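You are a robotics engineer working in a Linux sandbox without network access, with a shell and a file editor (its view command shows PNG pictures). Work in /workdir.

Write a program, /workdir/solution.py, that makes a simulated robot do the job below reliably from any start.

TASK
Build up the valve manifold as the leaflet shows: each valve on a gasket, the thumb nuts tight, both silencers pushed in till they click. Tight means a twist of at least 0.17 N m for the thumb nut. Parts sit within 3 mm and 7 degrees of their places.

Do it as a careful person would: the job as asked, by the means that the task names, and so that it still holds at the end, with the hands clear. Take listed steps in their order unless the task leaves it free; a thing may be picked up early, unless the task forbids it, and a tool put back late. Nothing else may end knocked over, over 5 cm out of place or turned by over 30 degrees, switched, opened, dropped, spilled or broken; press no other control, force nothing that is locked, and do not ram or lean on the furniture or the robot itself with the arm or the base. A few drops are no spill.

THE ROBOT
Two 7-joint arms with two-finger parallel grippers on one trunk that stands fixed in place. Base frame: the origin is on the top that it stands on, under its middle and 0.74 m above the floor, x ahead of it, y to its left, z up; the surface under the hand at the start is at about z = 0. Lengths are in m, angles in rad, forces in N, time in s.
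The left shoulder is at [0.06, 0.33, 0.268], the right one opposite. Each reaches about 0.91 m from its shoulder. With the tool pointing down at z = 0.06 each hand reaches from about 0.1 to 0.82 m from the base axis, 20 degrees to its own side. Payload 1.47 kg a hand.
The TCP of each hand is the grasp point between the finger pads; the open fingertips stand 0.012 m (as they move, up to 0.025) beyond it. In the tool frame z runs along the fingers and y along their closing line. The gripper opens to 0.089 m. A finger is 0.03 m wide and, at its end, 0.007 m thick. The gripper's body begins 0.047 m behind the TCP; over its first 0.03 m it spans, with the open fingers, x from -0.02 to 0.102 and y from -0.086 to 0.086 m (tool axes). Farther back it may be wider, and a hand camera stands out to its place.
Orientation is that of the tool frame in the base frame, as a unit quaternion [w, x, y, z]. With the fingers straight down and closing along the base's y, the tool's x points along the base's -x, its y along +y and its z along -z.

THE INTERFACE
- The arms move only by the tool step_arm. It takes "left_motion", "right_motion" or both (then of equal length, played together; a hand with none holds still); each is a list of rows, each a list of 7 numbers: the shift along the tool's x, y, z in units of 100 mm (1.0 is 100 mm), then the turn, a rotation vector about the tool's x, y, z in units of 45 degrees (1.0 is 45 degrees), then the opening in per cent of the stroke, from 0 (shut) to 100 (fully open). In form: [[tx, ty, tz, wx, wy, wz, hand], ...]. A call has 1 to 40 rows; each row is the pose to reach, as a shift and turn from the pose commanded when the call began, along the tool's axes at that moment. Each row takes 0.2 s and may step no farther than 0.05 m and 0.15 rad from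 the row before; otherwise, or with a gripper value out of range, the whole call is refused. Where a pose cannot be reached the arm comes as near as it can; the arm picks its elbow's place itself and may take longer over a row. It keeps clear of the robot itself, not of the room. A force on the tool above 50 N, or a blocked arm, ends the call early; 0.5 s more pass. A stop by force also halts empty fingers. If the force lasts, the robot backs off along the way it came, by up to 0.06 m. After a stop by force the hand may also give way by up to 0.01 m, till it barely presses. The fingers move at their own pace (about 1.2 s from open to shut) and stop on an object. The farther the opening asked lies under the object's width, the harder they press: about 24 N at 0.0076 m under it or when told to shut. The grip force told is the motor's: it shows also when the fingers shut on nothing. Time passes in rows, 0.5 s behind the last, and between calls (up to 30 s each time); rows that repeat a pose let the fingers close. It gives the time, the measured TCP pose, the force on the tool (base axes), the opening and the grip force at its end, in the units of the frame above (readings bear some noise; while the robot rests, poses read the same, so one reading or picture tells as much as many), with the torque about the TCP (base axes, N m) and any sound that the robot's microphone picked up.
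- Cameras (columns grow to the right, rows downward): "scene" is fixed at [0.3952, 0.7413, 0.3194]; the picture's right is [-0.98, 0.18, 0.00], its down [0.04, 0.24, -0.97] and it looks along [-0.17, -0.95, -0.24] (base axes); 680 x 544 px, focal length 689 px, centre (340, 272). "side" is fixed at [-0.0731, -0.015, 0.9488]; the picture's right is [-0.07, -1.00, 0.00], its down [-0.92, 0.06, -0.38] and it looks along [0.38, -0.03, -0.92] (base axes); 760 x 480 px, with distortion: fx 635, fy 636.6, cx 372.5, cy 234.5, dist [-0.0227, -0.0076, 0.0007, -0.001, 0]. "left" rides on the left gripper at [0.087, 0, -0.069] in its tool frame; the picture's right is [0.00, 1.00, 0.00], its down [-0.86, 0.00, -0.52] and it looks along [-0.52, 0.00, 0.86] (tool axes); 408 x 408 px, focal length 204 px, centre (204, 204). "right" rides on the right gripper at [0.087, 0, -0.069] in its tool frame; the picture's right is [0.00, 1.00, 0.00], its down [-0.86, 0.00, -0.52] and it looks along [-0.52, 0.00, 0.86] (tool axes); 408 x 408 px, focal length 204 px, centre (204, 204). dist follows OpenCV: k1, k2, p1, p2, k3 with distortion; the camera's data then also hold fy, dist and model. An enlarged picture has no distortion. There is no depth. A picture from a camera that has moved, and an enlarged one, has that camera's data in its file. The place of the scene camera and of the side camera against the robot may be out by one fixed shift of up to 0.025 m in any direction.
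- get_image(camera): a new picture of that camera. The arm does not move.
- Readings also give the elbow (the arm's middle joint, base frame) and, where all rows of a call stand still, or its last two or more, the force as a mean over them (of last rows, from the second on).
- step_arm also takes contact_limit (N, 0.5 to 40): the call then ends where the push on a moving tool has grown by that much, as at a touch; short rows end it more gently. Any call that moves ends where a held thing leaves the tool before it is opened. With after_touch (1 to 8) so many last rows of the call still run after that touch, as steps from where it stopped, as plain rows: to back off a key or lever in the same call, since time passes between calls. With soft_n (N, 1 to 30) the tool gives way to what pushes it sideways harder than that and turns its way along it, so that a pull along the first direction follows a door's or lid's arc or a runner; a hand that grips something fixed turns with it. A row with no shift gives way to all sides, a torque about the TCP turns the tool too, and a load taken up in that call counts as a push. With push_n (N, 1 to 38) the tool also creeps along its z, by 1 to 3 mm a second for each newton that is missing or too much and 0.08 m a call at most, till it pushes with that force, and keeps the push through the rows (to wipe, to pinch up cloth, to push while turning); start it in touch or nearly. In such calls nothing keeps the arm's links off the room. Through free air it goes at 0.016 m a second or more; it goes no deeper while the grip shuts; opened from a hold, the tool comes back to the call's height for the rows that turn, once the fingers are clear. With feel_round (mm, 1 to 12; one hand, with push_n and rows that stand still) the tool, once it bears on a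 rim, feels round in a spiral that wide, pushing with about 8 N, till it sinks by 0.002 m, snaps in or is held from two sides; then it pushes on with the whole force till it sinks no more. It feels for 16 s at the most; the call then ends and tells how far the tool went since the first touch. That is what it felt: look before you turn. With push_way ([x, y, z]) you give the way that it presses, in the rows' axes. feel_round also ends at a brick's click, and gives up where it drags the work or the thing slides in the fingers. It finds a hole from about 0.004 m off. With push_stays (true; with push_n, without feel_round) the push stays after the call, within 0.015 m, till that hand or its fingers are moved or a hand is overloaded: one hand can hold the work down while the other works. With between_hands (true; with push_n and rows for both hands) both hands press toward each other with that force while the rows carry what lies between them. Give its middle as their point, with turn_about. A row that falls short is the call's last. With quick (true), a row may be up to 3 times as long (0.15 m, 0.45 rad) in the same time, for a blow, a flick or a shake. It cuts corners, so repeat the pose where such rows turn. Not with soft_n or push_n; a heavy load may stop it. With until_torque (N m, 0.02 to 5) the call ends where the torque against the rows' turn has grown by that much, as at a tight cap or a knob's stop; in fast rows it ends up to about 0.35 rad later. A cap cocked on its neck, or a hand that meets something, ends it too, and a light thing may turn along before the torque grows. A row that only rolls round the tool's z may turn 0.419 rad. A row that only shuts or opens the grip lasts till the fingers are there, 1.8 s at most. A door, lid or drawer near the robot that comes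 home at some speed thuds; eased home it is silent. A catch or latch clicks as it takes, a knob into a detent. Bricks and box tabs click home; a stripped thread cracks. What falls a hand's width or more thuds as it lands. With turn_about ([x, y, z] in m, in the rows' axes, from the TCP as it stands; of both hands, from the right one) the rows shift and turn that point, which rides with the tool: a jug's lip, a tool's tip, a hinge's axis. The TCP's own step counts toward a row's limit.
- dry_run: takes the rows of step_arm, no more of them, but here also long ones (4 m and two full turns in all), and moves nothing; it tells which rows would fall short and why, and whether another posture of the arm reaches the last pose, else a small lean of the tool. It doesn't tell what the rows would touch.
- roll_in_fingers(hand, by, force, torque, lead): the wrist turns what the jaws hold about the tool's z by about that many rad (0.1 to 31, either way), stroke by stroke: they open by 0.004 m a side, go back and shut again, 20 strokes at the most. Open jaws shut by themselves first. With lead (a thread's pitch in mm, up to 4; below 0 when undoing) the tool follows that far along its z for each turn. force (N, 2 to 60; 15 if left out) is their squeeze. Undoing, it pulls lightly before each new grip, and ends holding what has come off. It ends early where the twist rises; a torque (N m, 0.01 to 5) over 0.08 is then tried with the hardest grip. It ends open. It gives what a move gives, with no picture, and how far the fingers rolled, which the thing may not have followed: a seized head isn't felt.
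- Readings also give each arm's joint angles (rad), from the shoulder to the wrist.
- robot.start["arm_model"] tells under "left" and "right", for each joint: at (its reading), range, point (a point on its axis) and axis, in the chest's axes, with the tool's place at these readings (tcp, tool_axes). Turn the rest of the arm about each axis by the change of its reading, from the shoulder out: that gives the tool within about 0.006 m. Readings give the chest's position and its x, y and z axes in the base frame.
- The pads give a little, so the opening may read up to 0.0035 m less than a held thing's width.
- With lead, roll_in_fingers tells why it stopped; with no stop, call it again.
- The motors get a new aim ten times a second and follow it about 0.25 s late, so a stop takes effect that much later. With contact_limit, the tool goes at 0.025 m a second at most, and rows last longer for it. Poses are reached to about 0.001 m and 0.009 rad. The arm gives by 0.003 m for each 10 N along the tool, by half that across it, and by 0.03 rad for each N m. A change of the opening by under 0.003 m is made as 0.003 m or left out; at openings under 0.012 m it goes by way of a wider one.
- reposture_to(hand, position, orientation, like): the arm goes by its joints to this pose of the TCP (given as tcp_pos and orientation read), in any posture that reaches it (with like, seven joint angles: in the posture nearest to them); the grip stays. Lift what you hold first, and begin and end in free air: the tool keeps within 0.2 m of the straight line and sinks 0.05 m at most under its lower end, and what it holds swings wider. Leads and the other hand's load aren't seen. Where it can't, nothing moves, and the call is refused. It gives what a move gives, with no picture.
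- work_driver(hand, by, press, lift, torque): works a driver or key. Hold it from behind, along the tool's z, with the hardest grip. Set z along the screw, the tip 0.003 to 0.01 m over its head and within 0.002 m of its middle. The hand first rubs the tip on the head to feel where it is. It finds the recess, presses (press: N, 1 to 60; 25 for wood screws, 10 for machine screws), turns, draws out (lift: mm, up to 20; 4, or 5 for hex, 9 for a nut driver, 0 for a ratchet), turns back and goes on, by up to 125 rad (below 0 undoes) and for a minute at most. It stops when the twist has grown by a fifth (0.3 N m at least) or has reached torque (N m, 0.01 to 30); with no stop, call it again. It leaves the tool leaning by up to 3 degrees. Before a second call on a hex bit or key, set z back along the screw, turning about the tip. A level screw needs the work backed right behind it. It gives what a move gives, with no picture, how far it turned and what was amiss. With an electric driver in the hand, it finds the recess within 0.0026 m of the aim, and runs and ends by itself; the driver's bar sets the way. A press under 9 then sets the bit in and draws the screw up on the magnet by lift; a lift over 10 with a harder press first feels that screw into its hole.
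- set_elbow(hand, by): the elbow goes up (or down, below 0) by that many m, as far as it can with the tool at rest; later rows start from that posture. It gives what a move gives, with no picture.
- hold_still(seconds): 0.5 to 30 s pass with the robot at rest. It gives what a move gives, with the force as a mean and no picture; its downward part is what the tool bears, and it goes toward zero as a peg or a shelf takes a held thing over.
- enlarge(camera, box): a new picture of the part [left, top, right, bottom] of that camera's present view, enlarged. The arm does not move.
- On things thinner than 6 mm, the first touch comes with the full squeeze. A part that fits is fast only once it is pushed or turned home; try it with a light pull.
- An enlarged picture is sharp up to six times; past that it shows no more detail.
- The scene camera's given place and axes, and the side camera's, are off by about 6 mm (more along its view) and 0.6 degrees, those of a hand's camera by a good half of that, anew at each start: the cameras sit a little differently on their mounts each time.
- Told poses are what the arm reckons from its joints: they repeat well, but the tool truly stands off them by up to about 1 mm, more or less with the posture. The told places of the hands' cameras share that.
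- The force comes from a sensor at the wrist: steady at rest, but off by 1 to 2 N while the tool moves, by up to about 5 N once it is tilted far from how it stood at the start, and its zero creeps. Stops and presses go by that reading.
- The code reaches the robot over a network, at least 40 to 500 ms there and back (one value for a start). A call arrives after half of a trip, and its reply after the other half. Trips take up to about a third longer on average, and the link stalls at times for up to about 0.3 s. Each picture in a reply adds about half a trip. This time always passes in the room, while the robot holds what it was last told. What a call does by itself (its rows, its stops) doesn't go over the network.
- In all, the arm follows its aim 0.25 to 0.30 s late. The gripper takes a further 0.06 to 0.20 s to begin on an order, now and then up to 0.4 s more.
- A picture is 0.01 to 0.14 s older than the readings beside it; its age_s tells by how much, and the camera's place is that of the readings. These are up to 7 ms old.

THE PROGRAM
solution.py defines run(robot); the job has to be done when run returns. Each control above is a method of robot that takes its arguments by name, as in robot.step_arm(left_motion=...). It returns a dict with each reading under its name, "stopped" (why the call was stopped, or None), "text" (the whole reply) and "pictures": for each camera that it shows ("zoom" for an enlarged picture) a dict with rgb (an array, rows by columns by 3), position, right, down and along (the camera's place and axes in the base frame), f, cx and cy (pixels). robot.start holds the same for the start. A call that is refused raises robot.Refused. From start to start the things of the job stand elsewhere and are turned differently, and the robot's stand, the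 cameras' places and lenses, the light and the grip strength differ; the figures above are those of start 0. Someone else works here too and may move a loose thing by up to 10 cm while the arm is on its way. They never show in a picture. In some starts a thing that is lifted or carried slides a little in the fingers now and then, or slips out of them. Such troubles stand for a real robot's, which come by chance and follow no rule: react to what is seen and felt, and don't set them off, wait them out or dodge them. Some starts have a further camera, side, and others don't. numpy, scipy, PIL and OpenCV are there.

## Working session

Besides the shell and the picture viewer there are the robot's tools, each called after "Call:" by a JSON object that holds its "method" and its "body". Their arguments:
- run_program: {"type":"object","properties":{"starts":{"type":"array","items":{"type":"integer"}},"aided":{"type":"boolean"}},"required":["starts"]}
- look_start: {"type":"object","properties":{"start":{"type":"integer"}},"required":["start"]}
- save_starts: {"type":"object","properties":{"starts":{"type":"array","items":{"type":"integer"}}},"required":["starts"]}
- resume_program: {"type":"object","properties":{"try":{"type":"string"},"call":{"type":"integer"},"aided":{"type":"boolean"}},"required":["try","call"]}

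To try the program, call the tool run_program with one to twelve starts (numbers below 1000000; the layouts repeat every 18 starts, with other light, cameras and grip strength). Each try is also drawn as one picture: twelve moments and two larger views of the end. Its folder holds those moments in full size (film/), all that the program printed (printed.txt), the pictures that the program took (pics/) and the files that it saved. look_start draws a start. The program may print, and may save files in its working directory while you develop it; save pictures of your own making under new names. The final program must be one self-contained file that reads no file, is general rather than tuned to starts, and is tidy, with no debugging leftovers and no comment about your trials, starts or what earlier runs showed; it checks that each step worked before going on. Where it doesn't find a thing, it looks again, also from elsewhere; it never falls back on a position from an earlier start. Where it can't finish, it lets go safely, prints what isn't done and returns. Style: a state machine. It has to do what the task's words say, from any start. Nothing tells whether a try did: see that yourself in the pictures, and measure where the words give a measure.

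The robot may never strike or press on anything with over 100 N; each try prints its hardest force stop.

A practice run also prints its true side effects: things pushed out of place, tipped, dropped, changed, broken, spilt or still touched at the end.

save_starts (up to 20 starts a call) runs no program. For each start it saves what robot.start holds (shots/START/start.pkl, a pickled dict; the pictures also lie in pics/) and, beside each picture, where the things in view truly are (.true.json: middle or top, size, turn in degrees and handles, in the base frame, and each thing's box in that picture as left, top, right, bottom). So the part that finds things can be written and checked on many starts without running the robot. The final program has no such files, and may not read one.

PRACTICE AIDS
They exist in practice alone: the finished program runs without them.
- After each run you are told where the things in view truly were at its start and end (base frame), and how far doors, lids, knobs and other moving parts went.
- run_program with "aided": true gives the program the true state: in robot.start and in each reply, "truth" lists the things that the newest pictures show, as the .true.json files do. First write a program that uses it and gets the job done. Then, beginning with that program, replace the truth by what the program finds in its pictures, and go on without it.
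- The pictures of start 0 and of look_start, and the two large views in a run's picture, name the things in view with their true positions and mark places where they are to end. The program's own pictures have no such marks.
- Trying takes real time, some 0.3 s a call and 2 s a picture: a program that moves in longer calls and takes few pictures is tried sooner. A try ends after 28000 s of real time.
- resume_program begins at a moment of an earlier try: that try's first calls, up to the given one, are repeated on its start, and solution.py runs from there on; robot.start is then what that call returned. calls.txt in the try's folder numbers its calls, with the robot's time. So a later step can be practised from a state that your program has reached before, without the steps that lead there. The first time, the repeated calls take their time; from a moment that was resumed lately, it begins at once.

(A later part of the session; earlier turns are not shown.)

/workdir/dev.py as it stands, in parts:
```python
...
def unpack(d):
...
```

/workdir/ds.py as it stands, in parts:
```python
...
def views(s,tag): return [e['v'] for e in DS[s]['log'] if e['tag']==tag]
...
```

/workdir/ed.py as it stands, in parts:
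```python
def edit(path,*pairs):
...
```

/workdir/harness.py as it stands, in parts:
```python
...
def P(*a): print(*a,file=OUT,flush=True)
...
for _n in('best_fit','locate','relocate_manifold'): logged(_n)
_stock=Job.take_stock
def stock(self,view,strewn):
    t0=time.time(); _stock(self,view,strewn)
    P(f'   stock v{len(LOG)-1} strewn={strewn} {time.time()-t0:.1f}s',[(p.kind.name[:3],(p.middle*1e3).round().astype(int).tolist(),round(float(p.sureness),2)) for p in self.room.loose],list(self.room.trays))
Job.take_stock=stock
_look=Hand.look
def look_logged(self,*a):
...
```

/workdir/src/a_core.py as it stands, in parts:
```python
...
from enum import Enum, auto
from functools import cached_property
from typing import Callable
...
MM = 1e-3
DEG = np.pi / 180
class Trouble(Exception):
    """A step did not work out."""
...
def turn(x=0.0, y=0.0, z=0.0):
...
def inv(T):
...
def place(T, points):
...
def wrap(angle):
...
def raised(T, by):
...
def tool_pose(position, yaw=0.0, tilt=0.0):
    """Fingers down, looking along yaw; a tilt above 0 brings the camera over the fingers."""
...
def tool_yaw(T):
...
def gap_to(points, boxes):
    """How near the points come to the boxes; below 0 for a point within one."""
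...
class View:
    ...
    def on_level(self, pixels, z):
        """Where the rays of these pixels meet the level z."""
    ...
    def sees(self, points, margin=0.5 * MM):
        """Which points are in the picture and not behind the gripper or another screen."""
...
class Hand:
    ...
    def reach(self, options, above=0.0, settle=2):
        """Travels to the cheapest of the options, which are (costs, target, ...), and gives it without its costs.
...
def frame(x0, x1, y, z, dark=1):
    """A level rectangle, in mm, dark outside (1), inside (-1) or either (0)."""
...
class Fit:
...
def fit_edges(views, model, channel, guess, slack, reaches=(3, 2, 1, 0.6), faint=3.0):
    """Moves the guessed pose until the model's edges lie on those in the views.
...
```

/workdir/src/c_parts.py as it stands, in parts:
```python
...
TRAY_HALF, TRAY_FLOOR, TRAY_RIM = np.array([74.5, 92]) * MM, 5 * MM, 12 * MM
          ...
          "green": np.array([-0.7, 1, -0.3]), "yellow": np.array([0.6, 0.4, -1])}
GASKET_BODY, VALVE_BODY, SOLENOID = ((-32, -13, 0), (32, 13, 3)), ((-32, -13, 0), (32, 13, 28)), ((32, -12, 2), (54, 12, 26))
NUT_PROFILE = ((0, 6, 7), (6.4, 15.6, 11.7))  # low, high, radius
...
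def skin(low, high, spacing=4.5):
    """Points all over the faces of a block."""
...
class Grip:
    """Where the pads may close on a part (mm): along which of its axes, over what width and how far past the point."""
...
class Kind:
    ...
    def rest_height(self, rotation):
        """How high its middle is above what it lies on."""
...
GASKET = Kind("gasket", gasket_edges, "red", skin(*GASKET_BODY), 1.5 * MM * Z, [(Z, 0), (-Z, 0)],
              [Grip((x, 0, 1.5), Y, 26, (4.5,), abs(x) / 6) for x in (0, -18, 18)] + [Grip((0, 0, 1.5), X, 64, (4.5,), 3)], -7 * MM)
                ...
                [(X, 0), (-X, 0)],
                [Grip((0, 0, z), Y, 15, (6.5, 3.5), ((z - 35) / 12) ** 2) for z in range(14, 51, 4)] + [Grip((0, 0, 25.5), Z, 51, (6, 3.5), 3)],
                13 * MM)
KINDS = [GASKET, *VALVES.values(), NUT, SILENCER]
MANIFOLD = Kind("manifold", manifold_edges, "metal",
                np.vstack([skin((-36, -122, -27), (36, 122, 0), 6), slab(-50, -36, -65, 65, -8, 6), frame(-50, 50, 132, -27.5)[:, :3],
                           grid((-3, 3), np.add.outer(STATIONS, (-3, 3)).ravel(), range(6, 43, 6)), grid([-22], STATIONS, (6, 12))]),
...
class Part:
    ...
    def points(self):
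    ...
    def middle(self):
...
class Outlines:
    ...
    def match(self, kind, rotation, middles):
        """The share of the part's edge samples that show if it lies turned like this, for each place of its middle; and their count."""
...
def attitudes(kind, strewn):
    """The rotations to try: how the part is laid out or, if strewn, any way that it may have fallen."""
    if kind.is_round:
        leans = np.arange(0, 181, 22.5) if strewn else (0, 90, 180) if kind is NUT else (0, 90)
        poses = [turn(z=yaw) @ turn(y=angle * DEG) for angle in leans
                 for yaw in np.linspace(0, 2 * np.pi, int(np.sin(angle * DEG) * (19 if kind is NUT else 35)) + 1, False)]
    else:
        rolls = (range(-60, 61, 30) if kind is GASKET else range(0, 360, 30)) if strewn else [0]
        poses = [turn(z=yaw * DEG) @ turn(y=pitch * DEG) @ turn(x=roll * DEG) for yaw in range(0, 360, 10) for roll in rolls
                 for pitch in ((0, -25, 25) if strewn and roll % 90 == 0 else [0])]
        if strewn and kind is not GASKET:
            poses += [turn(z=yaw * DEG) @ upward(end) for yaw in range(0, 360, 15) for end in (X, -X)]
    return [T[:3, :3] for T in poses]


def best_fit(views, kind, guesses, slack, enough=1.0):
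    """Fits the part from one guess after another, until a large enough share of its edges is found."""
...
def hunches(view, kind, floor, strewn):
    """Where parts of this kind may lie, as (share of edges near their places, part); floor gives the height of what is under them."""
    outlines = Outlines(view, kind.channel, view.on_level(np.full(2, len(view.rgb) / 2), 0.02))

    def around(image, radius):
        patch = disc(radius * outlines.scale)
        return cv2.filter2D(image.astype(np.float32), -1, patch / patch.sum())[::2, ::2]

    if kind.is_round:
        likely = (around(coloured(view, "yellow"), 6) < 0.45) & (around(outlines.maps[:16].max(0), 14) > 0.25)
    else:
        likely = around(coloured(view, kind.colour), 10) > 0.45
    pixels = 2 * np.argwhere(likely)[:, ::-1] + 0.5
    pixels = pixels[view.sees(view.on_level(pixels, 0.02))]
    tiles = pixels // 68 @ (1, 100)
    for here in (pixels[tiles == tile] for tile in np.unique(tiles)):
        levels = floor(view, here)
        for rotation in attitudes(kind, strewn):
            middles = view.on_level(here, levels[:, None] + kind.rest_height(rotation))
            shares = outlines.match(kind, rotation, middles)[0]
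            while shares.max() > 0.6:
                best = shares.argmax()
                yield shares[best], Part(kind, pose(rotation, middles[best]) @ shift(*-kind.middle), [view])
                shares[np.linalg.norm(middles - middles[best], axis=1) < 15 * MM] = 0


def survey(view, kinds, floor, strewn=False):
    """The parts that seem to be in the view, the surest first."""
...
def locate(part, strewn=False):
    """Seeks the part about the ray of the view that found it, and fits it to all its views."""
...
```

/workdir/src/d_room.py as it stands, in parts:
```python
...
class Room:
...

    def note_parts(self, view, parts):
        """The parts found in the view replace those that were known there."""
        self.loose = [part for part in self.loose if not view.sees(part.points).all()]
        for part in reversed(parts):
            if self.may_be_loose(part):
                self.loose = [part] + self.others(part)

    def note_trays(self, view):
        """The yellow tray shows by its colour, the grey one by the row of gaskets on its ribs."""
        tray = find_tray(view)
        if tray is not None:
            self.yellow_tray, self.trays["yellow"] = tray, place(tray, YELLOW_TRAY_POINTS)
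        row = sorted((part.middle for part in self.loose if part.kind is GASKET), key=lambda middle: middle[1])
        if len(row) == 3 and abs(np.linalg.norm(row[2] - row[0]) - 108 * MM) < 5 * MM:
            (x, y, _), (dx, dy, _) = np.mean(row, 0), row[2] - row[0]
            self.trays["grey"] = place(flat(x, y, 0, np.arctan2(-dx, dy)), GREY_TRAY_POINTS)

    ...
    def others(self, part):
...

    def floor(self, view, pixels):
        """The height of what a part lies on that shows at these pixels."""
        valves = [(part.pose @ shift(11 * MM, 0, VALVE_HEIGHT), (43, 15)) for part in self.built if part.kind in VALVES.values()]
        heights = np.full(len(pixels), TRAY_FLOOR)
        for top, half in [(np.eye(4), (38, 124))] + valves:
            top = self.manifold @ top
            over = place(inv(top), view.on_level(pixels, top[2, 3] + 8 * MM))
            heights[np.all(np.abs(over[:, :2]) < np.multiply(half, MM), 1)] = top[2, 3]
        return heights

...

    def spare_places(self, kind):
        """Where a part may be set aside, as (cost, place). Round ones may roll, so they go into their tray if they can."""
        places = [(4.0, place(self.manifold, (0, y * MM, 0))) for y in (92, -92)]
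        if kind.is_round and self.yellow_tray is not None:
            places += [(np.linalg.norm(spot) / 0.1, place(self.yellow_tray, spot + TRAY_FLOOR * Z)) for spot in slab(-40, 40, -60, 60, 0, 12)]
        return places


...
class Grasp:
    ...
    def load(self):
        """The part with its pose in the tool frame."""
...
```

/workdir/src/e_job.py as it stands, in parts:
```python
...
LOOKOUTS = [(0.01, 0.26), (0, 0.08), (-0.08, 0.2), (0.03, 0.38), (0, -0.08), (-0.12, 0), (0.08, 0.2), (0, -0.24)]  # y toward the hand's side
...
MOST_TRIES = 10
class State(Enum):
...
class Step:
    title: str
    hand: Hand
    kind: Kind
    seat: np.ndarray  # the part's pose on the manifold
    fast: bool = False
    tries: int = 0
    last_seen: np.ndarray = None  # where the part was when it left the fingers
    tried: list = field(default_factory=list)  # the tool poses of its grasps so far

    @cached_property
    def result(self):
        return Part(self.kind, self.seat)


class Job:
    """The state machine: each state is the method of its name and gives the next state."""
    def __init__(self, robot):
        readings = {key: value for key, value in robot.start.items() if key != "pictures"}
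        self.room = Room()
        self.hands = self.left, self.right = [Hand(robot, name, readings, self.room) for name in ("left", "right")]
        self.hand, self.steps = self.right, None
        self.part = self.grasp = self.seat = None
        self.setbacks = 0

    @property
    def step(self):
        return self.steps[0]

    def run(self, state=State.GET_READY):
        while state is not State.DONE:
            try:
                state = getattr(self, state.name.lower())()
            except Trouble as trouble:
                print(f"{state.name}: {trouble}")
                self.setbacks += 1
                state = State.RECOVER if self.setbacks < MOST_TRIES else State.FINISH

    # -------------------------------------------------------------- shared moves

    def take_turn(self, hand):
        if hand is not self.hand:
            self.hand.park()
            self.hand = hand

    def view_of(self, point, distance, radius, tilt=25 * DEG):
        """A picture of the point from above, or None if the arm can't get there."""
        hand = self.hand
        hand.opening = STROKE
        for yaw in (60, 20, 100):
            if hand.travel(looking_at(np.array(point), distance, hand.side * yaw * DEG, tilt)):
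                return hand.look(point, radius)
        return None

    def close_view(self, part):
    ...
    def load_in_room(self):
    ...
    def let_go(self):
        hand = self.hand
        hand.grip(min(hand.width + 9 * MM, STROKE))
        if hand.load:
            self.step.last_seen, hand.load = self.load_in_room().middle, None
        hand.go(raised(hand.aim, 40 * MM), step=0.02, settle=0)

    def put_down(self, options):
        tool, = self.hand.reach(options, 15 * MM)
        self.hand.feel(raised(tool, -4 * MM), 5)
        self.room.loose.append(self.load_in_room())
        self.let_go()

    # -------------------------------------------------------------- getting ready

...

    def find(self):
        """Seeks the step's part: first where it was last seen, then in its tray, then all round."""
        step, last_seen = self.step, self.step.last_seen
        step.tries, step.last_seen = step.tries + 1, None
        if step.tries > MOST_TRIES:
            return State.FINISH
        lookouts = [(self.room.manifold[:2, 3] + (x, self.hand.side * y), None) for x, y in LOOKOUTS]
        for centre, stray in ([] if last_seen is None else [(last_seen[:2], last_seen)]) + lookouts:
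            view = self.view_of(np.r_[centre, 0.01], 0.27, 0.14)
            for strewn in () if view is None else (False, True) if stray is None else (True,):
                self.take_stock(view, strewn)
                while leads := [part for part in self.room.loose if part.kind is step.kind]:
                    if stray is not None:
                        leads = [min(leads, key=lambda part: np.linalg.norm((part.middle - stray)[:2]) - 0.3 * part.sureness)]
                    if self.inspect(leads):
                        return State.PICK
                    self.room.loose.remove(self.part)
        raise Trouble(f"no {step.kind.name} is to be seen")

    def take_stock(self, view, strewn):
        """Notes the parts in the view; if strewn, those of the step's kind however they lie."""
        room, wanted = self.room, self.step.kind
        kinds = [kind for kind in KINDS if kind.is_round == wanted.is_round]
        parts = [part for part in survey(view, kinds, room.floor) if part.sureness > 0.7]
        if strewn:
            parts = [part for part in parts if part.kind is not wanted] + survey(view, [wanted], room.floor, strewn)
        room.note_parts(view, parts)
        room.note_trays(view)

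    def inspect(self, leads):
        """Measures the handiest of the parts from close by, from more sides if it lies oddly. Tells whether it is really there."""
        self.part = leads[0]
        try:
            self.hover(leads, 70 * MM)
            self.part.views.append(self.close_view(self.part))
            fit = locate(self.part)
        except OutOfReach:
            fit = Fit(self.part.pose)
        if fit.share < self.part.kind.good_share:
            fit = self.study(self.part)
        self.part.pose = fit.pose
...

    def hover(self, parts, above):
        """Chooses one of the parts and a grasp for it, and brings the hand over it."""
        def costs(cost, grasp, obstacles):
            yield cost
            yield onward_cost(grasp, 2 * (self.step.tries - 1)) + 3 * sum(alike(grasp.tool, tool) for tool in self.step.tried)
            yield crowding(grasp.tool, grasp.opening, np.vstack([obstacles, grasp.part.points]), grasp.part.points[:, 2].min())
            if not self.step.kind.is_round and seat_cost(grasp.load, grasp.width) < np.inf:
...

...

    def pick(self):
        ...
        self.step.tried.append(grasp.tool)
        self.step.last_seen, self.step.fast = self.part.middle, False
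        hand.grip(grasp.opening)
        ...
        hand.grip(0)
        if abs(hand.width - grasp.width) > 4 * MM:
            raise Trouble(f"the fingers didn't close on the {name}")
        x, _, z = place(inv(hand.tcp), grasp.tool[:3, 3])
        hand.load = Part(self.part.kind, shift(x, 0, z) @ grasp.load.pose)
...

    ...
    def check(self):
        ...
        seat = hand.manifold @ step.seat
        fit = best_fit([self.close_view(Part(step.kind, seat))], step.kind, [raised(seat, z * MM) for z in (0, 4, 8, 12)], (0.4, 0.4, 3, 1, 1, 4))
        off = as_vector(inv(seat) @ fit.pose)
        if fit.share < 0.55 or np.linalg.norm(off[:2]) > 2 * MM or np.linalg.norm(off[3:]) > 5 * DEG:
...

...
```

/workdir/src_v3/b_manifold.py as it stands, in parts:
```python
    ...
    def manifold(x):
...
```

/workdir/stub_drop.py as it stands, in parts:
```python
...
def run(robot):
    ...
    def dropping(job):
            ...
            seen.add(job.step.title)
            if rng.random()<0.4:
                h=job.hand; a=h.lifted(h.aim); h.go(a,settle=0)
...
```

View /workdir/v/fit.png

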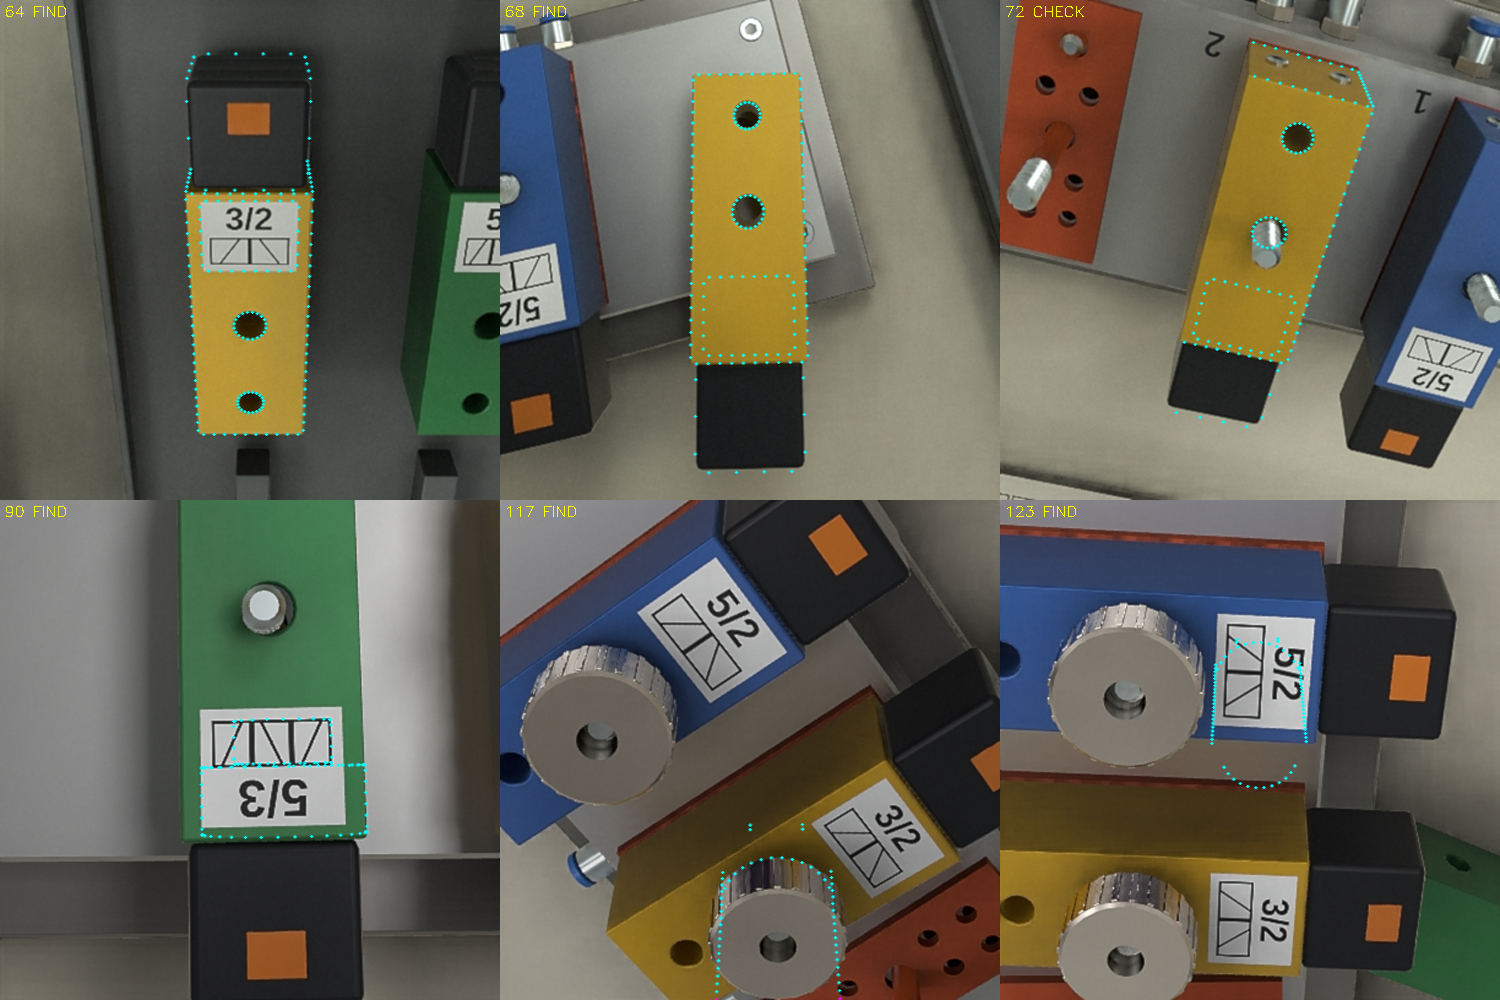

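```bash
cd /workdir && python - <<'E'
import pickle,numpy as np
for e in pickle.load(open('runs/028_start40/elbow.pkl','rb')):
    if 341<=e[0]<=351: print(e[0],e[2],e[4],e[5])
E
grep -n "PICK: the fingers met" -B12 runs/028_start41/o.txt | cut -c1-220 | tail -28; sed -n 150,175p runs/028_start41/calls.txt >/dev/null; cat t_near2.py 2>/dev/null | head -40; ls *.py
```

```text
342 [0.3039, -0.0905, 0.1137] [1.021, 0.204, 0.026, 2.138, -0.01, 0.799, 1.056] LOWER
343 [0.3039, -0.0906, 0.1074] [1.019, 0.216, 0.028, 2.143, -0.012, 0.782, 1.056] LOWER
344 [0.3026, -0.0889, 0.0687] [1.007, 0.281, 0.042, 2.19, -0.03, 0.66, 1.08] LOWER
345 [0.3024, -0.0889, 0.0687] [1.012, 0.283, 0.038, 2.189, -0.038, 0.661, 1.094] LOWER
346 [0.3024, -0.0888, 0.0685] [1.011, 0.283, 0.04, 2.189, -0.038, 0.66, 1.094] LOWER
347 [0.2955, -0.0877, 0.1032] [1.007, 0.204, 0.052, 2.175, -0.021, 0.764, 1.086] LOWER
348 [0.2957, -0.0879, 0.1031] [1.007, 0.206, 0.052, 2.173, -0.021, 0.764, 1.086] RECOVER
349 [0.2957, -0.0879, 0.103] [1.007, 0.206, 0.052, 2.173, -0.021, 0.764, 1.086] RECOVER
350 [0.2956, -0.0878, 0.1424] [1.002, 0.138, 0.058, 2.135, -0.016, 0.871, 1.08] RECOVER
351 [0.2956, -0.0878, 0.1435] [1.002, 0.136, 0.058, 2.133, -0.016, 0.873, 1.08] CHECK
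337-   stock v163 strewn=True 2.1s [('gre', [346, 266, 17], 0.96), ('gas', [260, 471, 22], 0.82)] ['grey', 'yellow']
338-   stock v164 strewn=False 0.7s [('gre', [346, 268, 17], 0.95), ('gas', [260, 471, 22], 0.82)] ['grey', 'yellow']
339-   stock v164 strewn=True 1.8s [('gre', [346, 268, 17], 0.95), ('gas', [260, 471, 22], 0.82)] ['grey', 'yellow']
340-   stock v165 strewn=False 1.9s [('gre', [346, 268, 17], 0.95), ('gas', [260, 471, 22], 0.82)] ['grey', 'yellow']
341-   stock v165 strewn=True 36.6s [('yel', [241, -308, 20], 0.9), ('yel', [236, -203, 24], 0.83), ('gre', [346, 268, 17], 0.95), ('gas', [260, 471, 22], 0.82)] ['grey', 'yellow']
342-   truth ('thumb nut', [0.255, -0.2, 0.013], 93.0, 0)
343-   fit inspect v166 share 0.37 moved [ 0.06  0.16 -0.04  0.03 -0.02 -0.07] at [ 249.99 -202.67   23.82] up [ 0.01  1.   -0.  ]
344-   truth ('thumb nut', [0.255, -0.2, 0.013], 93.0, 0)
345-   truth ('thumb nut', [0.255, -0.2, 0.013], 93.0, 0)
346-   fit study v168 share 0.48 moved [ -9.14 -24.39   6.09  -0.68  -2.22 177.98] at [ 243.45 -194.01   -0.81] up [ 0.03 -1.   -0.03]
347-PICK #970 1630s cpu 465 yellow valve on station 2
348-   #977 1647s {'contact_limit': 5} 21 | row 9: TOUCH | [ 227.5 -183.7   47.3] F [-0.2, 0.0, 0.4] T [0.03, -0.01, 0.02] w 0.038 0.1 q7 -0.175
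349:PRINT PICK: the fingers met something on their way down to the yellow valve
--
381-   stock v190 strewn=True 1.5s [('gre', [346, 268, 17], 0.96), ('gas', [260, 471, 22], 0.82)] ['grey', 'yellow']
382-   stock v191 strewn=False 1.8s [('gre', [346, 268, 17], 0.96), ('gas', [260, 471, 22], 0.82)] ['grey', 'yellow']
383-   stock v191 strewn=True 28.4s [('yel', [242, -307, 23], 0.9), ('yel', [236, -203, 22], 0.87), ('gre', [346, 268, 17], 0.96), ('gas', [260, 471, 22], 0.82)] ['grey', 'yellow']
384-   fit inspect v192 share 0.32 moved [-0.19 -0.57  0.14 -0.   -0.03 -0.02] at [ 227.88 -307.32   23.78] up [-0.02 -1.   -0.01]
385-   fit study v194 share 0.36 moved [   6.54   18.71   22.44    3.42 -179.51   -0.63] at [ 250.28 -312.5     4.14] up [ 0.06 -1.    0.  ]
386-   truth ('thumb nut', [0.255, -0.2, 0.013], 93.0, 0)
387-   fit inspect v195 share 0.40 moved [ 0.33  0.95 -0.24 -0.01  0.06  0.23] at [ 249.92 -202.13   23.15] up [ 0.    1.   -0.01]
388-   truth ('thumb nut', [0.255, -0.2, 0.013], 93.0, 0)
389-   truth ('thumb nut', [0.255, -0.2, 0.013], 93.0, 0)
390-   fit study v197 share 0.46 moved [  -8.76  -23.88    6.29   -0.08   -0.83 -179.5 ] at [ 243.08 -193.43   -1.73] up [-0.01 -1.    0.  ]
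391-PICK #1132 1936s cpu 573 yellow valve on station 2
392-   #1139 1949s {'contact_limit': 5} 20 | row 8: TOUCH | [ 228.2 -182.9   48.4] F [-0.5, 0.0, 0.7] T [0.08, -0.02, 0.03] w 0.0348 0.0 q7 2.932
393:PRINT PICK: the fingers met something on their way down to the yellow valve
from t_far import *
import multiprocessing as mp
cv2.setNumThreads(1)
def cases():
    for s in range(30,36):
        D=pickle.load(open(f'runs/026_start{s}/drops.pkl','rb'))
        near=[i for i,e in enumerate(D) if e['tag']=='near']
        for i in near:
            if i+1 in near and D[i]['thing']==D[i+1]['thing']: yield s,i
def one(a):
    s,i=a; D=pickle.load(open(f'runs/026_start{s}/drops.pkl','rb')); t=D[i]['thing']; ns=[unpack(D[k]['view']) for k in(i,i+1)]
    fars=[unpack(e['view']) for e in D if e['tag']=='far' and e['hand']==D[i]['hand']]
    v=min(fars,key=lambda v:np.linalg.norm(v.project(t['centre'])-(204,170)))
    if 'solenoid' in t['name']:
        u=ns[0].project(t['centre']).astype(int); kind=VALVES[max(VALVES,key=lambda c:coloured(ns[0],c)[u[1]-30:u[1]+30,u[0]-30:u[0]+30].sum())]
    else: kind=NUT if 'nut' in t['name'] else GASKET
    t0=time.time(); found=survey(v,[kind],floor_for(D[i]['truth']),True)
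    gaps=[np.linalg.norm(v.project(t['centre'])-v.project(centre(p)))*0.69 for p in found]
    if not gaps or min(gaps)>25: return f'{s}:{i} {kind.name} tilt {t["tilt"]} NOT FOUND',None
    k=int(np.argmin(gaps)); p=found[k]; out=f'{s}:{i} {kind.name[:9]:9} tilt {t["tilt"]:3} rank {k} sure {p.sureness:.2f} gap {gaps[k]:.0f} {time.time()-t0:.0f}s'
    for views in ([ns[0]],[ns[1]],ns):
        q=Part(kind,p.pose,[v]+views); t0=time.time(); fit=locate(q,True); q.pose=fit.pose
        out+=f' | {fit.share:.2f} {lean(q.pose)/DEG:3.0f} err {np.linalg.norm(centre(q)-t["centre"])*1e3:4.1f}'
    return out+f' {time.time()-t0:.0f}s',(s,i,KINDS.index(kind),q.pose)
if __name__=='__main__':
    R=mp.Pool(2).map(one,list(cases()),1)
    for r in R: print(r[0])
    pickle.dump([r[1] for r in R if r[1]],open('oddposes.pkl','wb'))
armk.py
ba.py
collect.py
dev.py
ds.py
e1.py
ed.py
elb.py
exp1.py
exp_drop.py
geo.py
harness.py
kin.py
ld.py
mkset.py
mont.py
show.py
solution.py
stub.py
stub_drop.py
summ.py
t1.py
t_bias.py
t_far.py
t_fl.py
t_mf.py
t_moved.py
t_near.py
t_near2.py
t_nut.py
t_plan.py
t_port.py
t_rep.py
t_shape.py
t_sl.py
t_spot.py
t_survey.py
t_survey2.py
t_track.py
v_drop.py
v_far.py
viewfit.py
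```

```bash
cd /workdir && cat t_far.py; cat > e1.py <<'E'
from ed import edit
edit('src/c_parts.py',
('''        rolls = (range(-60, 61, 30) if kind is GASKET else range(0, 360, 30)) if strewn else [0]
''','''        rolls = (range(-60, 61, 30) if strewn else [0]) if kind is GASKET else range(0, 360, 30 if strewn else 180)
'''),
('''        levels = floor(view, here)
        for rotation in attitudes(kind, strewn):
            middles = view.on_level(here, levels[:, None] + kind.rest_height(rotation))
''','''        resting = cache(lambda rise: view.on_level(here, floor(view, here, rise)[:, None] + rise))
        for rotation in attitudes(kind, strewn):
            middles = resting(round(kind.rest_height(rotation), 3))
'''),
("floor gives the height of what is under them.","floor gives the height of what they lie on."),
)
edit('src/a_core.py',("from functools import cached_property","from functools import cache, cached_property"))
s=open('src/d_room.py').read()
a=s.index('    def floor(self'); b=s.index('    def spare_places')
s=s[:a]+'''    @property
    def solids(self):
        """The manifold and what is built on it as boxes in its frame, the lowest first."""
        return [np.multiply(MANIFOLD_BODY, MM)] + [(part.points.min(0), part.points.max(0)) for part in self.built]

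    def floor(self, view, pixels, rise):
        """The height of what parts lie on whose middles show at these pixels, rise above it."""
        heights = np.full(len(pixels), TRAY_FLOOR)
        for low, high in self.solids:
            top = self.manifold[2, 3] + high[2]
            over = place(inv(self.manifold), view.on_level(pixels, top + rise))
            heights[np.all((over > low - 2 * MM) & (over < high + 2 * MM), 1, where=[True, True, False]) & (top > heights)] = top
        return heights

    def may_be_loose(self, part, doubt):
        """Not if it is built in, drawn on the leaflet, in a basket, or sunk in something by more than the doubt about its place."""
        x, y, _ = part.middle - self.leaflet_foot
        gaps = [(place(self.manifold, other.middle) - part.middle)[:2] for other in self.built if other.kind is part.kind]
        return ((x < 0 or abs(y) > 0.23) and abs(y) < 0.44 and all(np.linalg.norm(gap) > 12 * MM for gap in gaps)
                and min(gap_to(place(inv(self.manifold), part.points), self.solids), part.points[:, 2].min()) > -doubt)

'''+s[b:]
a=s.index('    def note_parts'); b=s.index('    def note_trays')
s=s[:a]+'''    def note_parts(self, view, parts):
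        """The parts found in the view replace those that were known there. On and by the manifold, too much looks like a part."""
        self.loose = [part for part in self.loose if not view.sees(part.points).all()]
        for part in reversed(parts):
            x, y, _ = np.abs(place(inv(self.manifold), part.middle))
            if part.sureness > 0.7 and (x > 0.06 or y > 0.135) and self.may_be_loose(part, 9 * MM):
                self.note_part(part)

    def note_part(self, part):
        self.loose = [part] + self.others(part)

'''+s[b:]
s=s.replace("in its frame, the lowest first.","in its frame.")
open('src/d_room.py','w').write(s)
edit('src/c_parts.py',
("GASKET_BODY, VALVE_BODY, SOLENOID =","MANIFOLD_BODY = ((-36, -122, -27), (36, 122, 0))\nGASKET_BODY, VALVE_BODY, SOLENOID ="),
("skin((-36, -122, -27), (36, 122, 0), 6)","skin(*MANIFOLD_BODY, 6)"),
("[Grip((0, 0, z), Y, 15, (6.5","[Grip((0, 0, z), Y, 15.5, (6.5"),
)
s=open('src/e_job.py').read()
a=s.index('    def find(self)'); b=s.index('    def hover(self')
s=s[:a]+'''    def find(self):
        """Seeks the step's part: first where it was last seen, then in its tray, then all round."""
        step, room, last_seen = self.step, self.room, self.step.last_seen
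        step.tries, step.last_seen = step.tries + 1, None
        if step.tries > MOST_TRIES:
            return State.FINISH
        if last_seen in room.loose and self.study(Part(step.kind, last_seen.pose)):
            return State.PICK
        if last_seen and self.search(last_seen.middle[:2], as_laid_out=False):
            return State.PICK
        if any(self.search(room.manifold[:2, 3] + (x, self.hand.side * y), as_laid_out=True) for x, y in LOOKOUTS):
            return State.PICK
        raise Trouble(f"no {step.kind.name} is to be seen")

    def search(self, centre, as_laid_out):
        """Looks at the place from above and follows up the leads; first, if asked, those that lie as parts are laid out."""
        room, wanted = self.room, self.step.kind
        view = self.view_of(np.r_[centre, 0.01], 0.27 - 0.01 * self.setbacks, 0.14)
        if view is None:
            return False
        room.note_parts(view, survey(view, [kind for kind in KINDS if kind.is_round == wanted.is_round], room.floor))
        room.note_trays(view)
        while leads := [part for part in room.loose if as_laid_out and part.kind is wanted and view in part.views]:
            if self.inspect(leads):
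                return True
        leads = [part for part in survey(view, [wanted], room.floor, strewn=True) if room.may_be_loose(part, 9 * MM)]
        return any(map(self.study, sorted(leads, key=lambda part: np.linalg.norm(part.middle[:2] - centre) - 0.4 * part.sureness)))

    def inspect(self, leads):
        """Measures the handiest of the parts from close by, and studies it if it doesn't fit well. Tells whether it is there."""
        try:
            self.hover(leads, 70 * MM)
        except OutOfReach:
            return self.study(leads[0])
        self.part.views.append(self.close_view(self.part))
        fit = locate(self.part)
        if fit.share < self.part.kind.good_share:
            return self.study(self.part)
        self.part.pose = fit.pose
        return True

    def study(self, part):
        """Measures the part, however it lies, from two opposite sides. Tells whether it is there."""
        hand, room, over, yaws = self.hand, self.room, part.middle + 0.095 * Z, np.arange(0, 360, 20) * DEG
        room.note_part(part)
        try:
            first, = hand.reach([([], tool_pose(over, yaw)) for yaw in yaws])
            part.views.append(self.close_view(part))
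            hand.reach([([4 * (np.pi - abs(wrap(yaw - tool_yaw(first))))], tool_pose(over, yaw)) for yaw in yaws])
            part.views.append(self.close_view(part))
            fit = locate(part, strewn=True)
        except OutOfReach:
            fit = Fit(part.pose)
        room.loose.remove(part)
        self.part = Part(part.kind, fit.pose)
        if fit.share < 0.55 or not room.may_be_loose(self.part, 4 * MM):
            return False
        room.note_part(self.part)
        return True

'''+s[b:]
open('src/e_job.py','w').write(s)
edit('src/e_job.py',
("    last_seen: np.ndarray = None  # where the part was when it left the fingers","    last_seen: Part = None  # as it was when the fingers last met it"),
("self.step.last_seen, self.step.fast = self.part.middle, False","self.step.last_seen, self.step.fast = self.part, False"),
("self.step.last_seen, hand.load = self.load_in_room().middle, None","self.step.last_seen, hand.load = self.load_in_room(), None"),
("""        self.room.loose.append(self.load_in_room())
        self.let_go()
""","""        self.let_go()
        self.room.note_part(self.step.last_seen)
"""),
("""        if abs(hand.width - grasp.width) > 4 * MM:
            raise Trouble(f"the fingers didn't close on the {name}")
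""","""        if not -3.5 * MM < hand.width - grasp.width < 1.5 * MM:
            raise Trouble(f"the fingers didn't close on the {name}")
"""),
)
E
python e1.py; python -c "import dev"
```

```text
from dev import *
S=pickle.load(open('farset.pkl','rb'))
NAME={'gasket':'valve gasket','thumb nut':'thumb nut','silencer':'silencer'}
def floor_for(truth):
    m=[t for t in truth if 'manifold' in t['name']]
    def floor(view,pixels):
        z=np.full(len(pixels),TRAY_FLOOR)
        if m:
            x,y,_=(view.on_level(pixels,MANIFOLD_TOP+0.008)-m[0]['centre']).T
            z[(abs(x)<0.038)&(abs(y)<0.124)]=MANIFOLD_TOP
        return z
    return floor
def centre(p): return place(p.pose,(p.kind.bulk.min(0)+p.kind.bulk.max(0))/2)
def evaluate(i,strewn=False):
    e=S[i]; v=unpack(e['view']); kinds=KINDS[:4] if e['hand']=='left' else KINDS[4:]
    t0=time.time(); found=survey(v,kinds,floor_for(e['truth']),strewn); dt=time.time()-t0
    names={NAME.get(k.name,'solenoid valve') for k in kinds}
    tr=[t for t in e['truth'] if t['name'] in names and v.sees(np.array([t['centre']]),0.015)[0] and np.all(np.abs(v.project(t['centre'])-204)<175)]
    m=[t for t in e['truth'] if 'manifold' in t['name']]
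    built=lambda c:not e.get('drop') and m and abs(c[1]-m[0]['centre'][1])<0.125 and abs(c[0]-m[0]['centre'][0])<0.05
    out=[]; used=set()
    for p in found:
        c=centre(p); hit=None
        for k,t in enumerate(e['truth']):
            if t['name']==NAME.get(p.kind.name,'solenoid valve') and np.linalg.norm(v.project(t['centre'])-v.project(c))*0.69<9: hit=t; used.add(id(t))
        out.append((p.kind.name.split()[-1][:3],p.sureness,hit,round(lean(p.pose)/DEG),c,bool(built(c))))
    missed=[t for t in tr if id(t) not in used and not built(t['centre'])]
    return i,out,missed,dt
def ev(a): return evaluate(*a)
if __name__=='__main__':
    import multiprocessing as mp
    cv2.setNumThreads(1)
    sel=eval(sys.argv[1]); strewn=len(sys.argv)>2
    R=mp.Pool(2).map(ev,[(i,strewn) for i in sel]); pickle.dump(R,open('/tmp/R.pkl','wb'))
    for k in('gas','val','nut','sil'):
        T=np.sort([o[1] for r in R for o in r[1] if o[0]==k and o[2] and not o[5]]); F=np.sort([o[1] for r in R for o in r[1] if o[0]==k and not o[2] and not o[5]])[::-1]
        print(k,'true',len(T),T[:10],'med',round(np.median(T),2) if len(T) else 0,'false',len(F),F[:12])
    print('time',np.mean([r[3] for r in R]),max(r[3] for r in R))
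    for i,out,missed,dt in R:
        wrong=[(o[0],float(round(o[1],2)),o[3],o[2].get('tilt')) for o in out if o[2] and not o[5] and o[2].get('tilt') is not None and min(abs(o[2]['tilt']-o[3]),abs(180-o[2]['tilt']-o[3]) if o[0]=='gas' else 99)>12]
        big=[(o[0],float(round(o[1],2)),o[3],(o[4]*1e3).round().tolist()) for o in out if not o[2] and not o[5] and o[1]>0.8]
        if missed or wrong or big: print(i,S[i]['name'],'missed',[(t['name'][-5:],t['centre'],t.get('tilt')) for t in missed],'wrong',wrong,'false',big)
```

```bash
cd /workdir && sed -i 's/def floor(view,pixels):/def floor(view,pixels,rise):/; s/MANIFOLD_TOP+0.008)/MANIFOLD_TOP+rise)/' t_far.py && grep -q "^def lean" t_far.py || sed -i 's/^def centre(p)/def lean(T): return np.arccos(np.clip(T[2,2],-1,1))\ndef centre(p)/' t_far.py; cp oddposes.pkl oddposes_old.pkl; timeout 570 python t_near2.py
```

```text
30:8 thumb nut tilt   0 rank 0 sure 0.99 gap 0 4s | 0.90   5 err  1.6 | 0.89   5 err  1.9 | 0.88   4 err  1.7 2s
30:10 thumb nut tilt   0 rank 0 sure 0.93 gap 1 4s | 0.83   3 err  1.5 | 0.86   7 err  1.7 | 0.83   7 err  1.8 2s
30:12 thumb nut tilt 180 rank 0 sure 0.92 gap 1 4s | 0.81 173 err  2.9 | 0.80 178 err  1.8 | 0.79 176 err  2.0 1s
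30:18 blue valv tilt  90 rank 0 sure 0.86 gap 22 5s | 0.71  91 err  0.4 | 0.49  91 err  1.0 | 0.67  91 err  0.5 3s
30:20 yellow va tilt  13 rank 1 sure 0.60 gap 12 5s | 0.24  82 err  9.4 | 0.70  17 err  3.5 | 0.15  84 err 10.5 3s
31:8 thumb nut tilt  90 rank 2 sure 0.69 gap 0 3s | 0.60  92 err  2.4 | 0.59  97 err  0.6 | 0.65  95 err  1.8 1s
31:10 thumb nut tilt   0 rank 0 sure 0.90 gap 1 4s | 0.79   8 err  2.0 | 0.81   8 err  1.8 | 0.81   8 err  2.1 2s
31:12 thumb nut tilt   0 rank 0 sure 0.92 gap 1 4s | 0.81  10 err  2.7 | 0.83  11 err  2.5 | 0.79   9 err  2.4 2s
31:18 yellow va tilt   3 rank 0 sure 0.79 gap 9 3s | 0.80   3 err  1.0 | 0.81   3 err  0.6 | 0.88   4 err  1.0 4s
32:8 thumb nut tilt   0 rank 0 sure 0.84 gap 2 5s | 0.70   4 err  2.2 | 0.76  13 err  1.9 | 0.75   7 err  2.5 3s
32:10 thumb nut tilt  45 rank 0 sure 0.84 gap 13 4s | 0.75   5 err 33.6 | 0.71  44 err 34.4 | 0.62  13 err 30.9 3s
32:12 thumb nut tilt 180 rank 1 sure 0.81 gap 2 4s | 0.71 177 err  2.9 | 0.64 175 err  2.1 | 0.66 176 err  2.0 1s
32:18 yellow va tilt   8 rank 0 sure 0.90 gap 1 4s | 0.83   8 err  1.2 | 0.83   8 err  1.1 | 0.91   7 err  1.1 4s
33:8 thumb nut tilt   0 rank 1 sure 0.78 gap 1 5s | 0.61 130 err  6.5 | 0.62  88 err 11.7 | 0.61 158 err 14.2 5s
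33:10 thumb nut tilt  90 rank 1 sure 0.78 gap 6 4s | 0.60 136 err 16.7 | 0.64 134 err  4.9 | 0.60 137 err 21.1 5s
33:12 thumb nut tilt 180 rank 0 sure 0.86 gap 4 4s | 0.75 179 err  4.8 | 0.76 176 err  3.0 | 0.75 177 err  3.0 3s
33:18 blue valv tilt 123 rank 0 sure 0.63 gap 2 5s | 0.75 123 err  0.8 | 0.83 123 err  0.6 | 0.76 123 err  0.7 4s
33:20 gasket    tilt 147 rank 2 sure 0.66 gap 1 3s | 0.67  33 err  1.6 | 0.61  34 err  1.9 | 0.66  34 err  1.7 1s
33:22 yellow va tilt 180 rank 0 sure 0.92 gap 1 4s | 0.92 179 err  0.5 | 0.92 179 err  0.9 | 0.91 180 err  0.5 4s
34:8 thumb nut tilt   0 rank 0 sure 0.90 gap 1 3s | 0.85   6 err  1.3 | 0.91   4 err  1.7 | 0.87   2 err  1.2 1s
34:10 thumb nut tilt   0 rank 0 sure 0.91 gap 2 5s | 0.87   1 err  2.3 | 0.85   4 err  1.4 | 0.81   5 err  0.9 2s
34:12 thumb nut tilt   0 rank 0 sure 0.94 gap 2 4s | 0.85  12 err  2.3 | 0.85   5 err  1.9 | 0.85   3 err  1.8 1s
34:18 gasket    tilt 180 rank 0 sure 1.00 gap 0 3s | 0.95   0 err  1.0 | 0.89   0 err  0.5 | 0.90   1 err  0.7 2s
34:20 yellow va tilt  90 rank 0 sure 0.85 gap 7 4s | 0.59  88 err 22.9 | 0.56  89 err  1.3 | 0.63  91 err  1.2 4s
34:22 gasket    tilt  29 rank 1 sure 0.88 gap 0 3s | 0.86  29 err  0.7 | 0.89  29 err  0.4 | 0.91  29 err  0.4 2s
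35:8 thumb nut tilt   0 rank 2 sure 0.86 gap 2 4s | 0.79   5 err  1.0 | 0.79   2 err  1.1 | 0.82   4 err  1.0 2s
35:10 thumb nut tilt   0 rank 0 sure 0.95 gap 0 4s | 0.90   4 err  0.7 | 0.91   3 err  0.6 | 0.87   2 err  0.6 1s
35:12 thumb nut tilt   0 rank 1 sure 0.87 gap 2 4s | 0.83   9 err  1.2 | 0.81   5 err  1.3 | 0.81   7 err  1.2 2s
35:18 blue valv tilt  32 rank 0 sure 0.97 gap 0 4s | 0.94  31 err  0.5 | 0.88  32 err  1.1 | 0.87  32 err  0.7 3s
35:20 yellow va tilt 180 rank 0 sure 0.98 gap 2 4s | 0.96 180 err  1.0 | 0.95 180 err  1.5 | 0.93 180 err  1.2 3s
35:22 gasket tilt 147 NOT FOUND
```

```bash
cd /workdir && cat > shares.py <<'E'
import sys,re,collections
D=collections.defaultdict(list)
for d in sys.argv[1:]:
    kind=None
    for l in open(d+'/o.txt'):
        m=re.match(r'[A-Z_]+ #\d+ \d+s cpu \d+ .*(gasket|valve|nut|silencer)',l)
        if m: kind=m.group(1)
        m=re.match(r'\s+fit (\w+) v\d+ share ([\d.]+)',l)
        if m: D[m.group(1),kind].append(float(m.group(2)))
for k in sorted(D,key=str):
    v=sorted(D[k]); print(k,len(v),'low',[x for x in v if x>0.3][:12],'med',v[len(v)//2])
E
python shares.py runs/027_* runs/028_*
```

```text
('check', 'gasket') 39 low [0.69, 0.76, 0.76, 0.77, 0.78, 0.78, 0.78, 0.79, 0.8, 0.81, 0.81, 0.81] med 0.82
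('check', 'nut') 54 low [0.73, 0.74, 0.74, 0.74, 0.75, 0.75, 0.76, 0.76, 0.76, 0.78, 0.78, 0.78] med 0.82
('check', 'silencer') 37 low [0.88, 0.89, 0.89, 0.89, 0.91, 0.91, 0.91, 0.92, 0.92, 0.92, 0.92, 0.92] med 0.92
('check', 'valve') 41 low [0.65, 0.66, 0.85, 0.87, 0.88, 0.88, 0.89, 0.9, 0.9, 0.91, 0.92, 0.93] med 0.9
('follow_load', 'gasket') 52 low [0.76, 0.83, 0.83, 0.83, 0.83, 0.86, 0.86, 0.87, 0.89, 0.89, 0.9, 0.9] med 0.94
('follow_load', 'nut') 43 low [0.66, 0.69, 0.7, 0.71, 0.71, 0.71, 0.71, 0.72, 0.73, 0.73, 0.74, 0.76] med 0.81
('follow_load', 'silencer') 24 low [0.62, 0.64, 0.82, 0.82, 0.84, 0.85, 0.87, 0.89, 0.89, 0.9, 0.91, 0.92] med 0.94
('follow_load', 'valve') 44 low [0.75, 0.77, 0.84, 0.84, 0.84, 0.84, 0.85, 0.85, 0.86, 0.86, 0.87, 0.87] med 0.89
('follow_manifold', 'silencer') 11 low [0.44, 0.45, 0.46, 0.47, 0.47, 0.47, 0.49, 0.5, 0.53, 0.53, 0.57] med 0.47
('follow_manifold', 'valve') 1 low [0.53] med 0.53
('inspect', 'gasket') 34 low [0.65, 0.81, 0.82, 0.84, 0.84, 0.85, 0.85, 0.86, 0.86, 0.87, 0.87, 0.87] med 0.89
('inspect', 'nut') 30 low [0.36, 0.49, 0.59, 0.61, 0.66, 0.66, 0.67, 0.68, 0.69, 0.71, 0.71, 0.73] med 0.74
('inspect', 'silencer') 31 low [0.45, 0.49, 0.55, 0.55, 0.56, 0.56, 0.57, 0.57, 0.59, 0.61, 0.62, 0.62] med 0.84
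('inspect', 'valve') 52 low [0.31, 0.31, 0.31, 0.32, 0.32, 0.32, 0.33, 0.33, 0.33, 0.35, 0.35, 0.37] med 0.81
('study', 'gasket') 1 low [0.87] med 0.87
('study', 'nut') 4 low [0.33, 0.61, 0.79] med 0.61
('study', 'silencer') 9 low [0.53, 0.55, 0.56, 0.56, 0.58, 0.6, 0.62, 0.62, 0.75] med 0.58
('study', 'valve') 25 low [0.32, 0.33, 0.34, 0.36, 0.36, 0.36, 0.37, 0.37, 0.38, 0.4, 0.4, 0.46] med 0.36
```

```bash
cd /workdir && cat > e1.py <<'E'
from ed import edit
edit('src/e_job.py',
('''        fit = best_fit([self.close_view(Part(step.kind, seat))], step.kind, [raised(seat, z * MM) for z in (0, 4, 8, 12)], (0.4, 0.4, 3, 1, 1, 4))
''','''        guesses = [raised(seat, z * MM) for z in (0, 4, 8, 12)]
        if step.kind in VALVES.values():
            guesses.append(raised(seat, VALVE_HEIGHT) @ turn(x=np.pi))
        fit = best_fit([self.close_view(Part(step.kind, seat))], step.kind, guesses, (0.4, 0.4, 3, 1, 1, 4))
'''))
edit('harness.py',
('''_stock=Job.take_stock
def stock(self,view,strewn):
    t0=time.time(); _stock(self,view,strewn)
    P(f'   stock v{len(LOG)-1} strewn={strewn} {time.time()-t0:.1f}s',[(p.kind.name[:3],(p.middle*1e3).round().astype(int).tolist(),round(float(p.sureness),2)) for p in self.room.loose],list(self.room.trays))
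Job.take_stock=stock
''','''_survey=dev.survey
def survey_logged(view,kinds,floor,strewn=False):
    t0=time.time(); parts=_survey(view,kinds,floor,strewn); room=floor.__self__
    P(f'   stock v{len(LOG)-1} strewn={strewn} {time.time()-t0:.1f}s',*[f"{p.kind.name[:3]}{'' if room.may_be_loose(p,0.009) else '-X'}{(p.middle*1e3).round().astype(int).tolist()}{p.sureness:.2f}".replace(' ','') for p in parts],*room.trays)
    return parts
dev.survey=survey_logged
_study=Job.study
def study_logged(self,part):
    ok=_study(self,part); P('   study ->',ok); return ok
Job.study=study_logged
'''))
E
python e1.py; cat > t1.py <<'E'
from ld import *
for run,n,vs in (('028_start37',440,[72]),('028_start37',373,[62])):
  job=load(run,n); L=pickle.load(open(f'runs/{run}/log.pkl','rb'))
  for i in vs:
    name,T,share,seat,_=L[i]['fits'][0]; v=unpack(L[i]['view']); kind=VALVES['yellow' if i==72 else 'blue']
    for g in (seat,raised(seat,VALVE_HEIGHT)@turn(x=np.pi)):
        f=fit_edges([v],kind.edges,kind.channel,g,(0.4,0.4,3,1,1,4)); print(i,f.share,f.count,f.merit)
E
python t1.py; sed -i 's/rng.random()<0.4/rng.random()<0.33/' stub_drop.py; cp stub_drop.py solution.py
```

```text
72 0.6453900709219859 141 20.500000000000007
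72 0.7787610619469026 113 31.5
62 0.9272727272727272 220 94.0
62 0.9322916666666666 192 83.0
```

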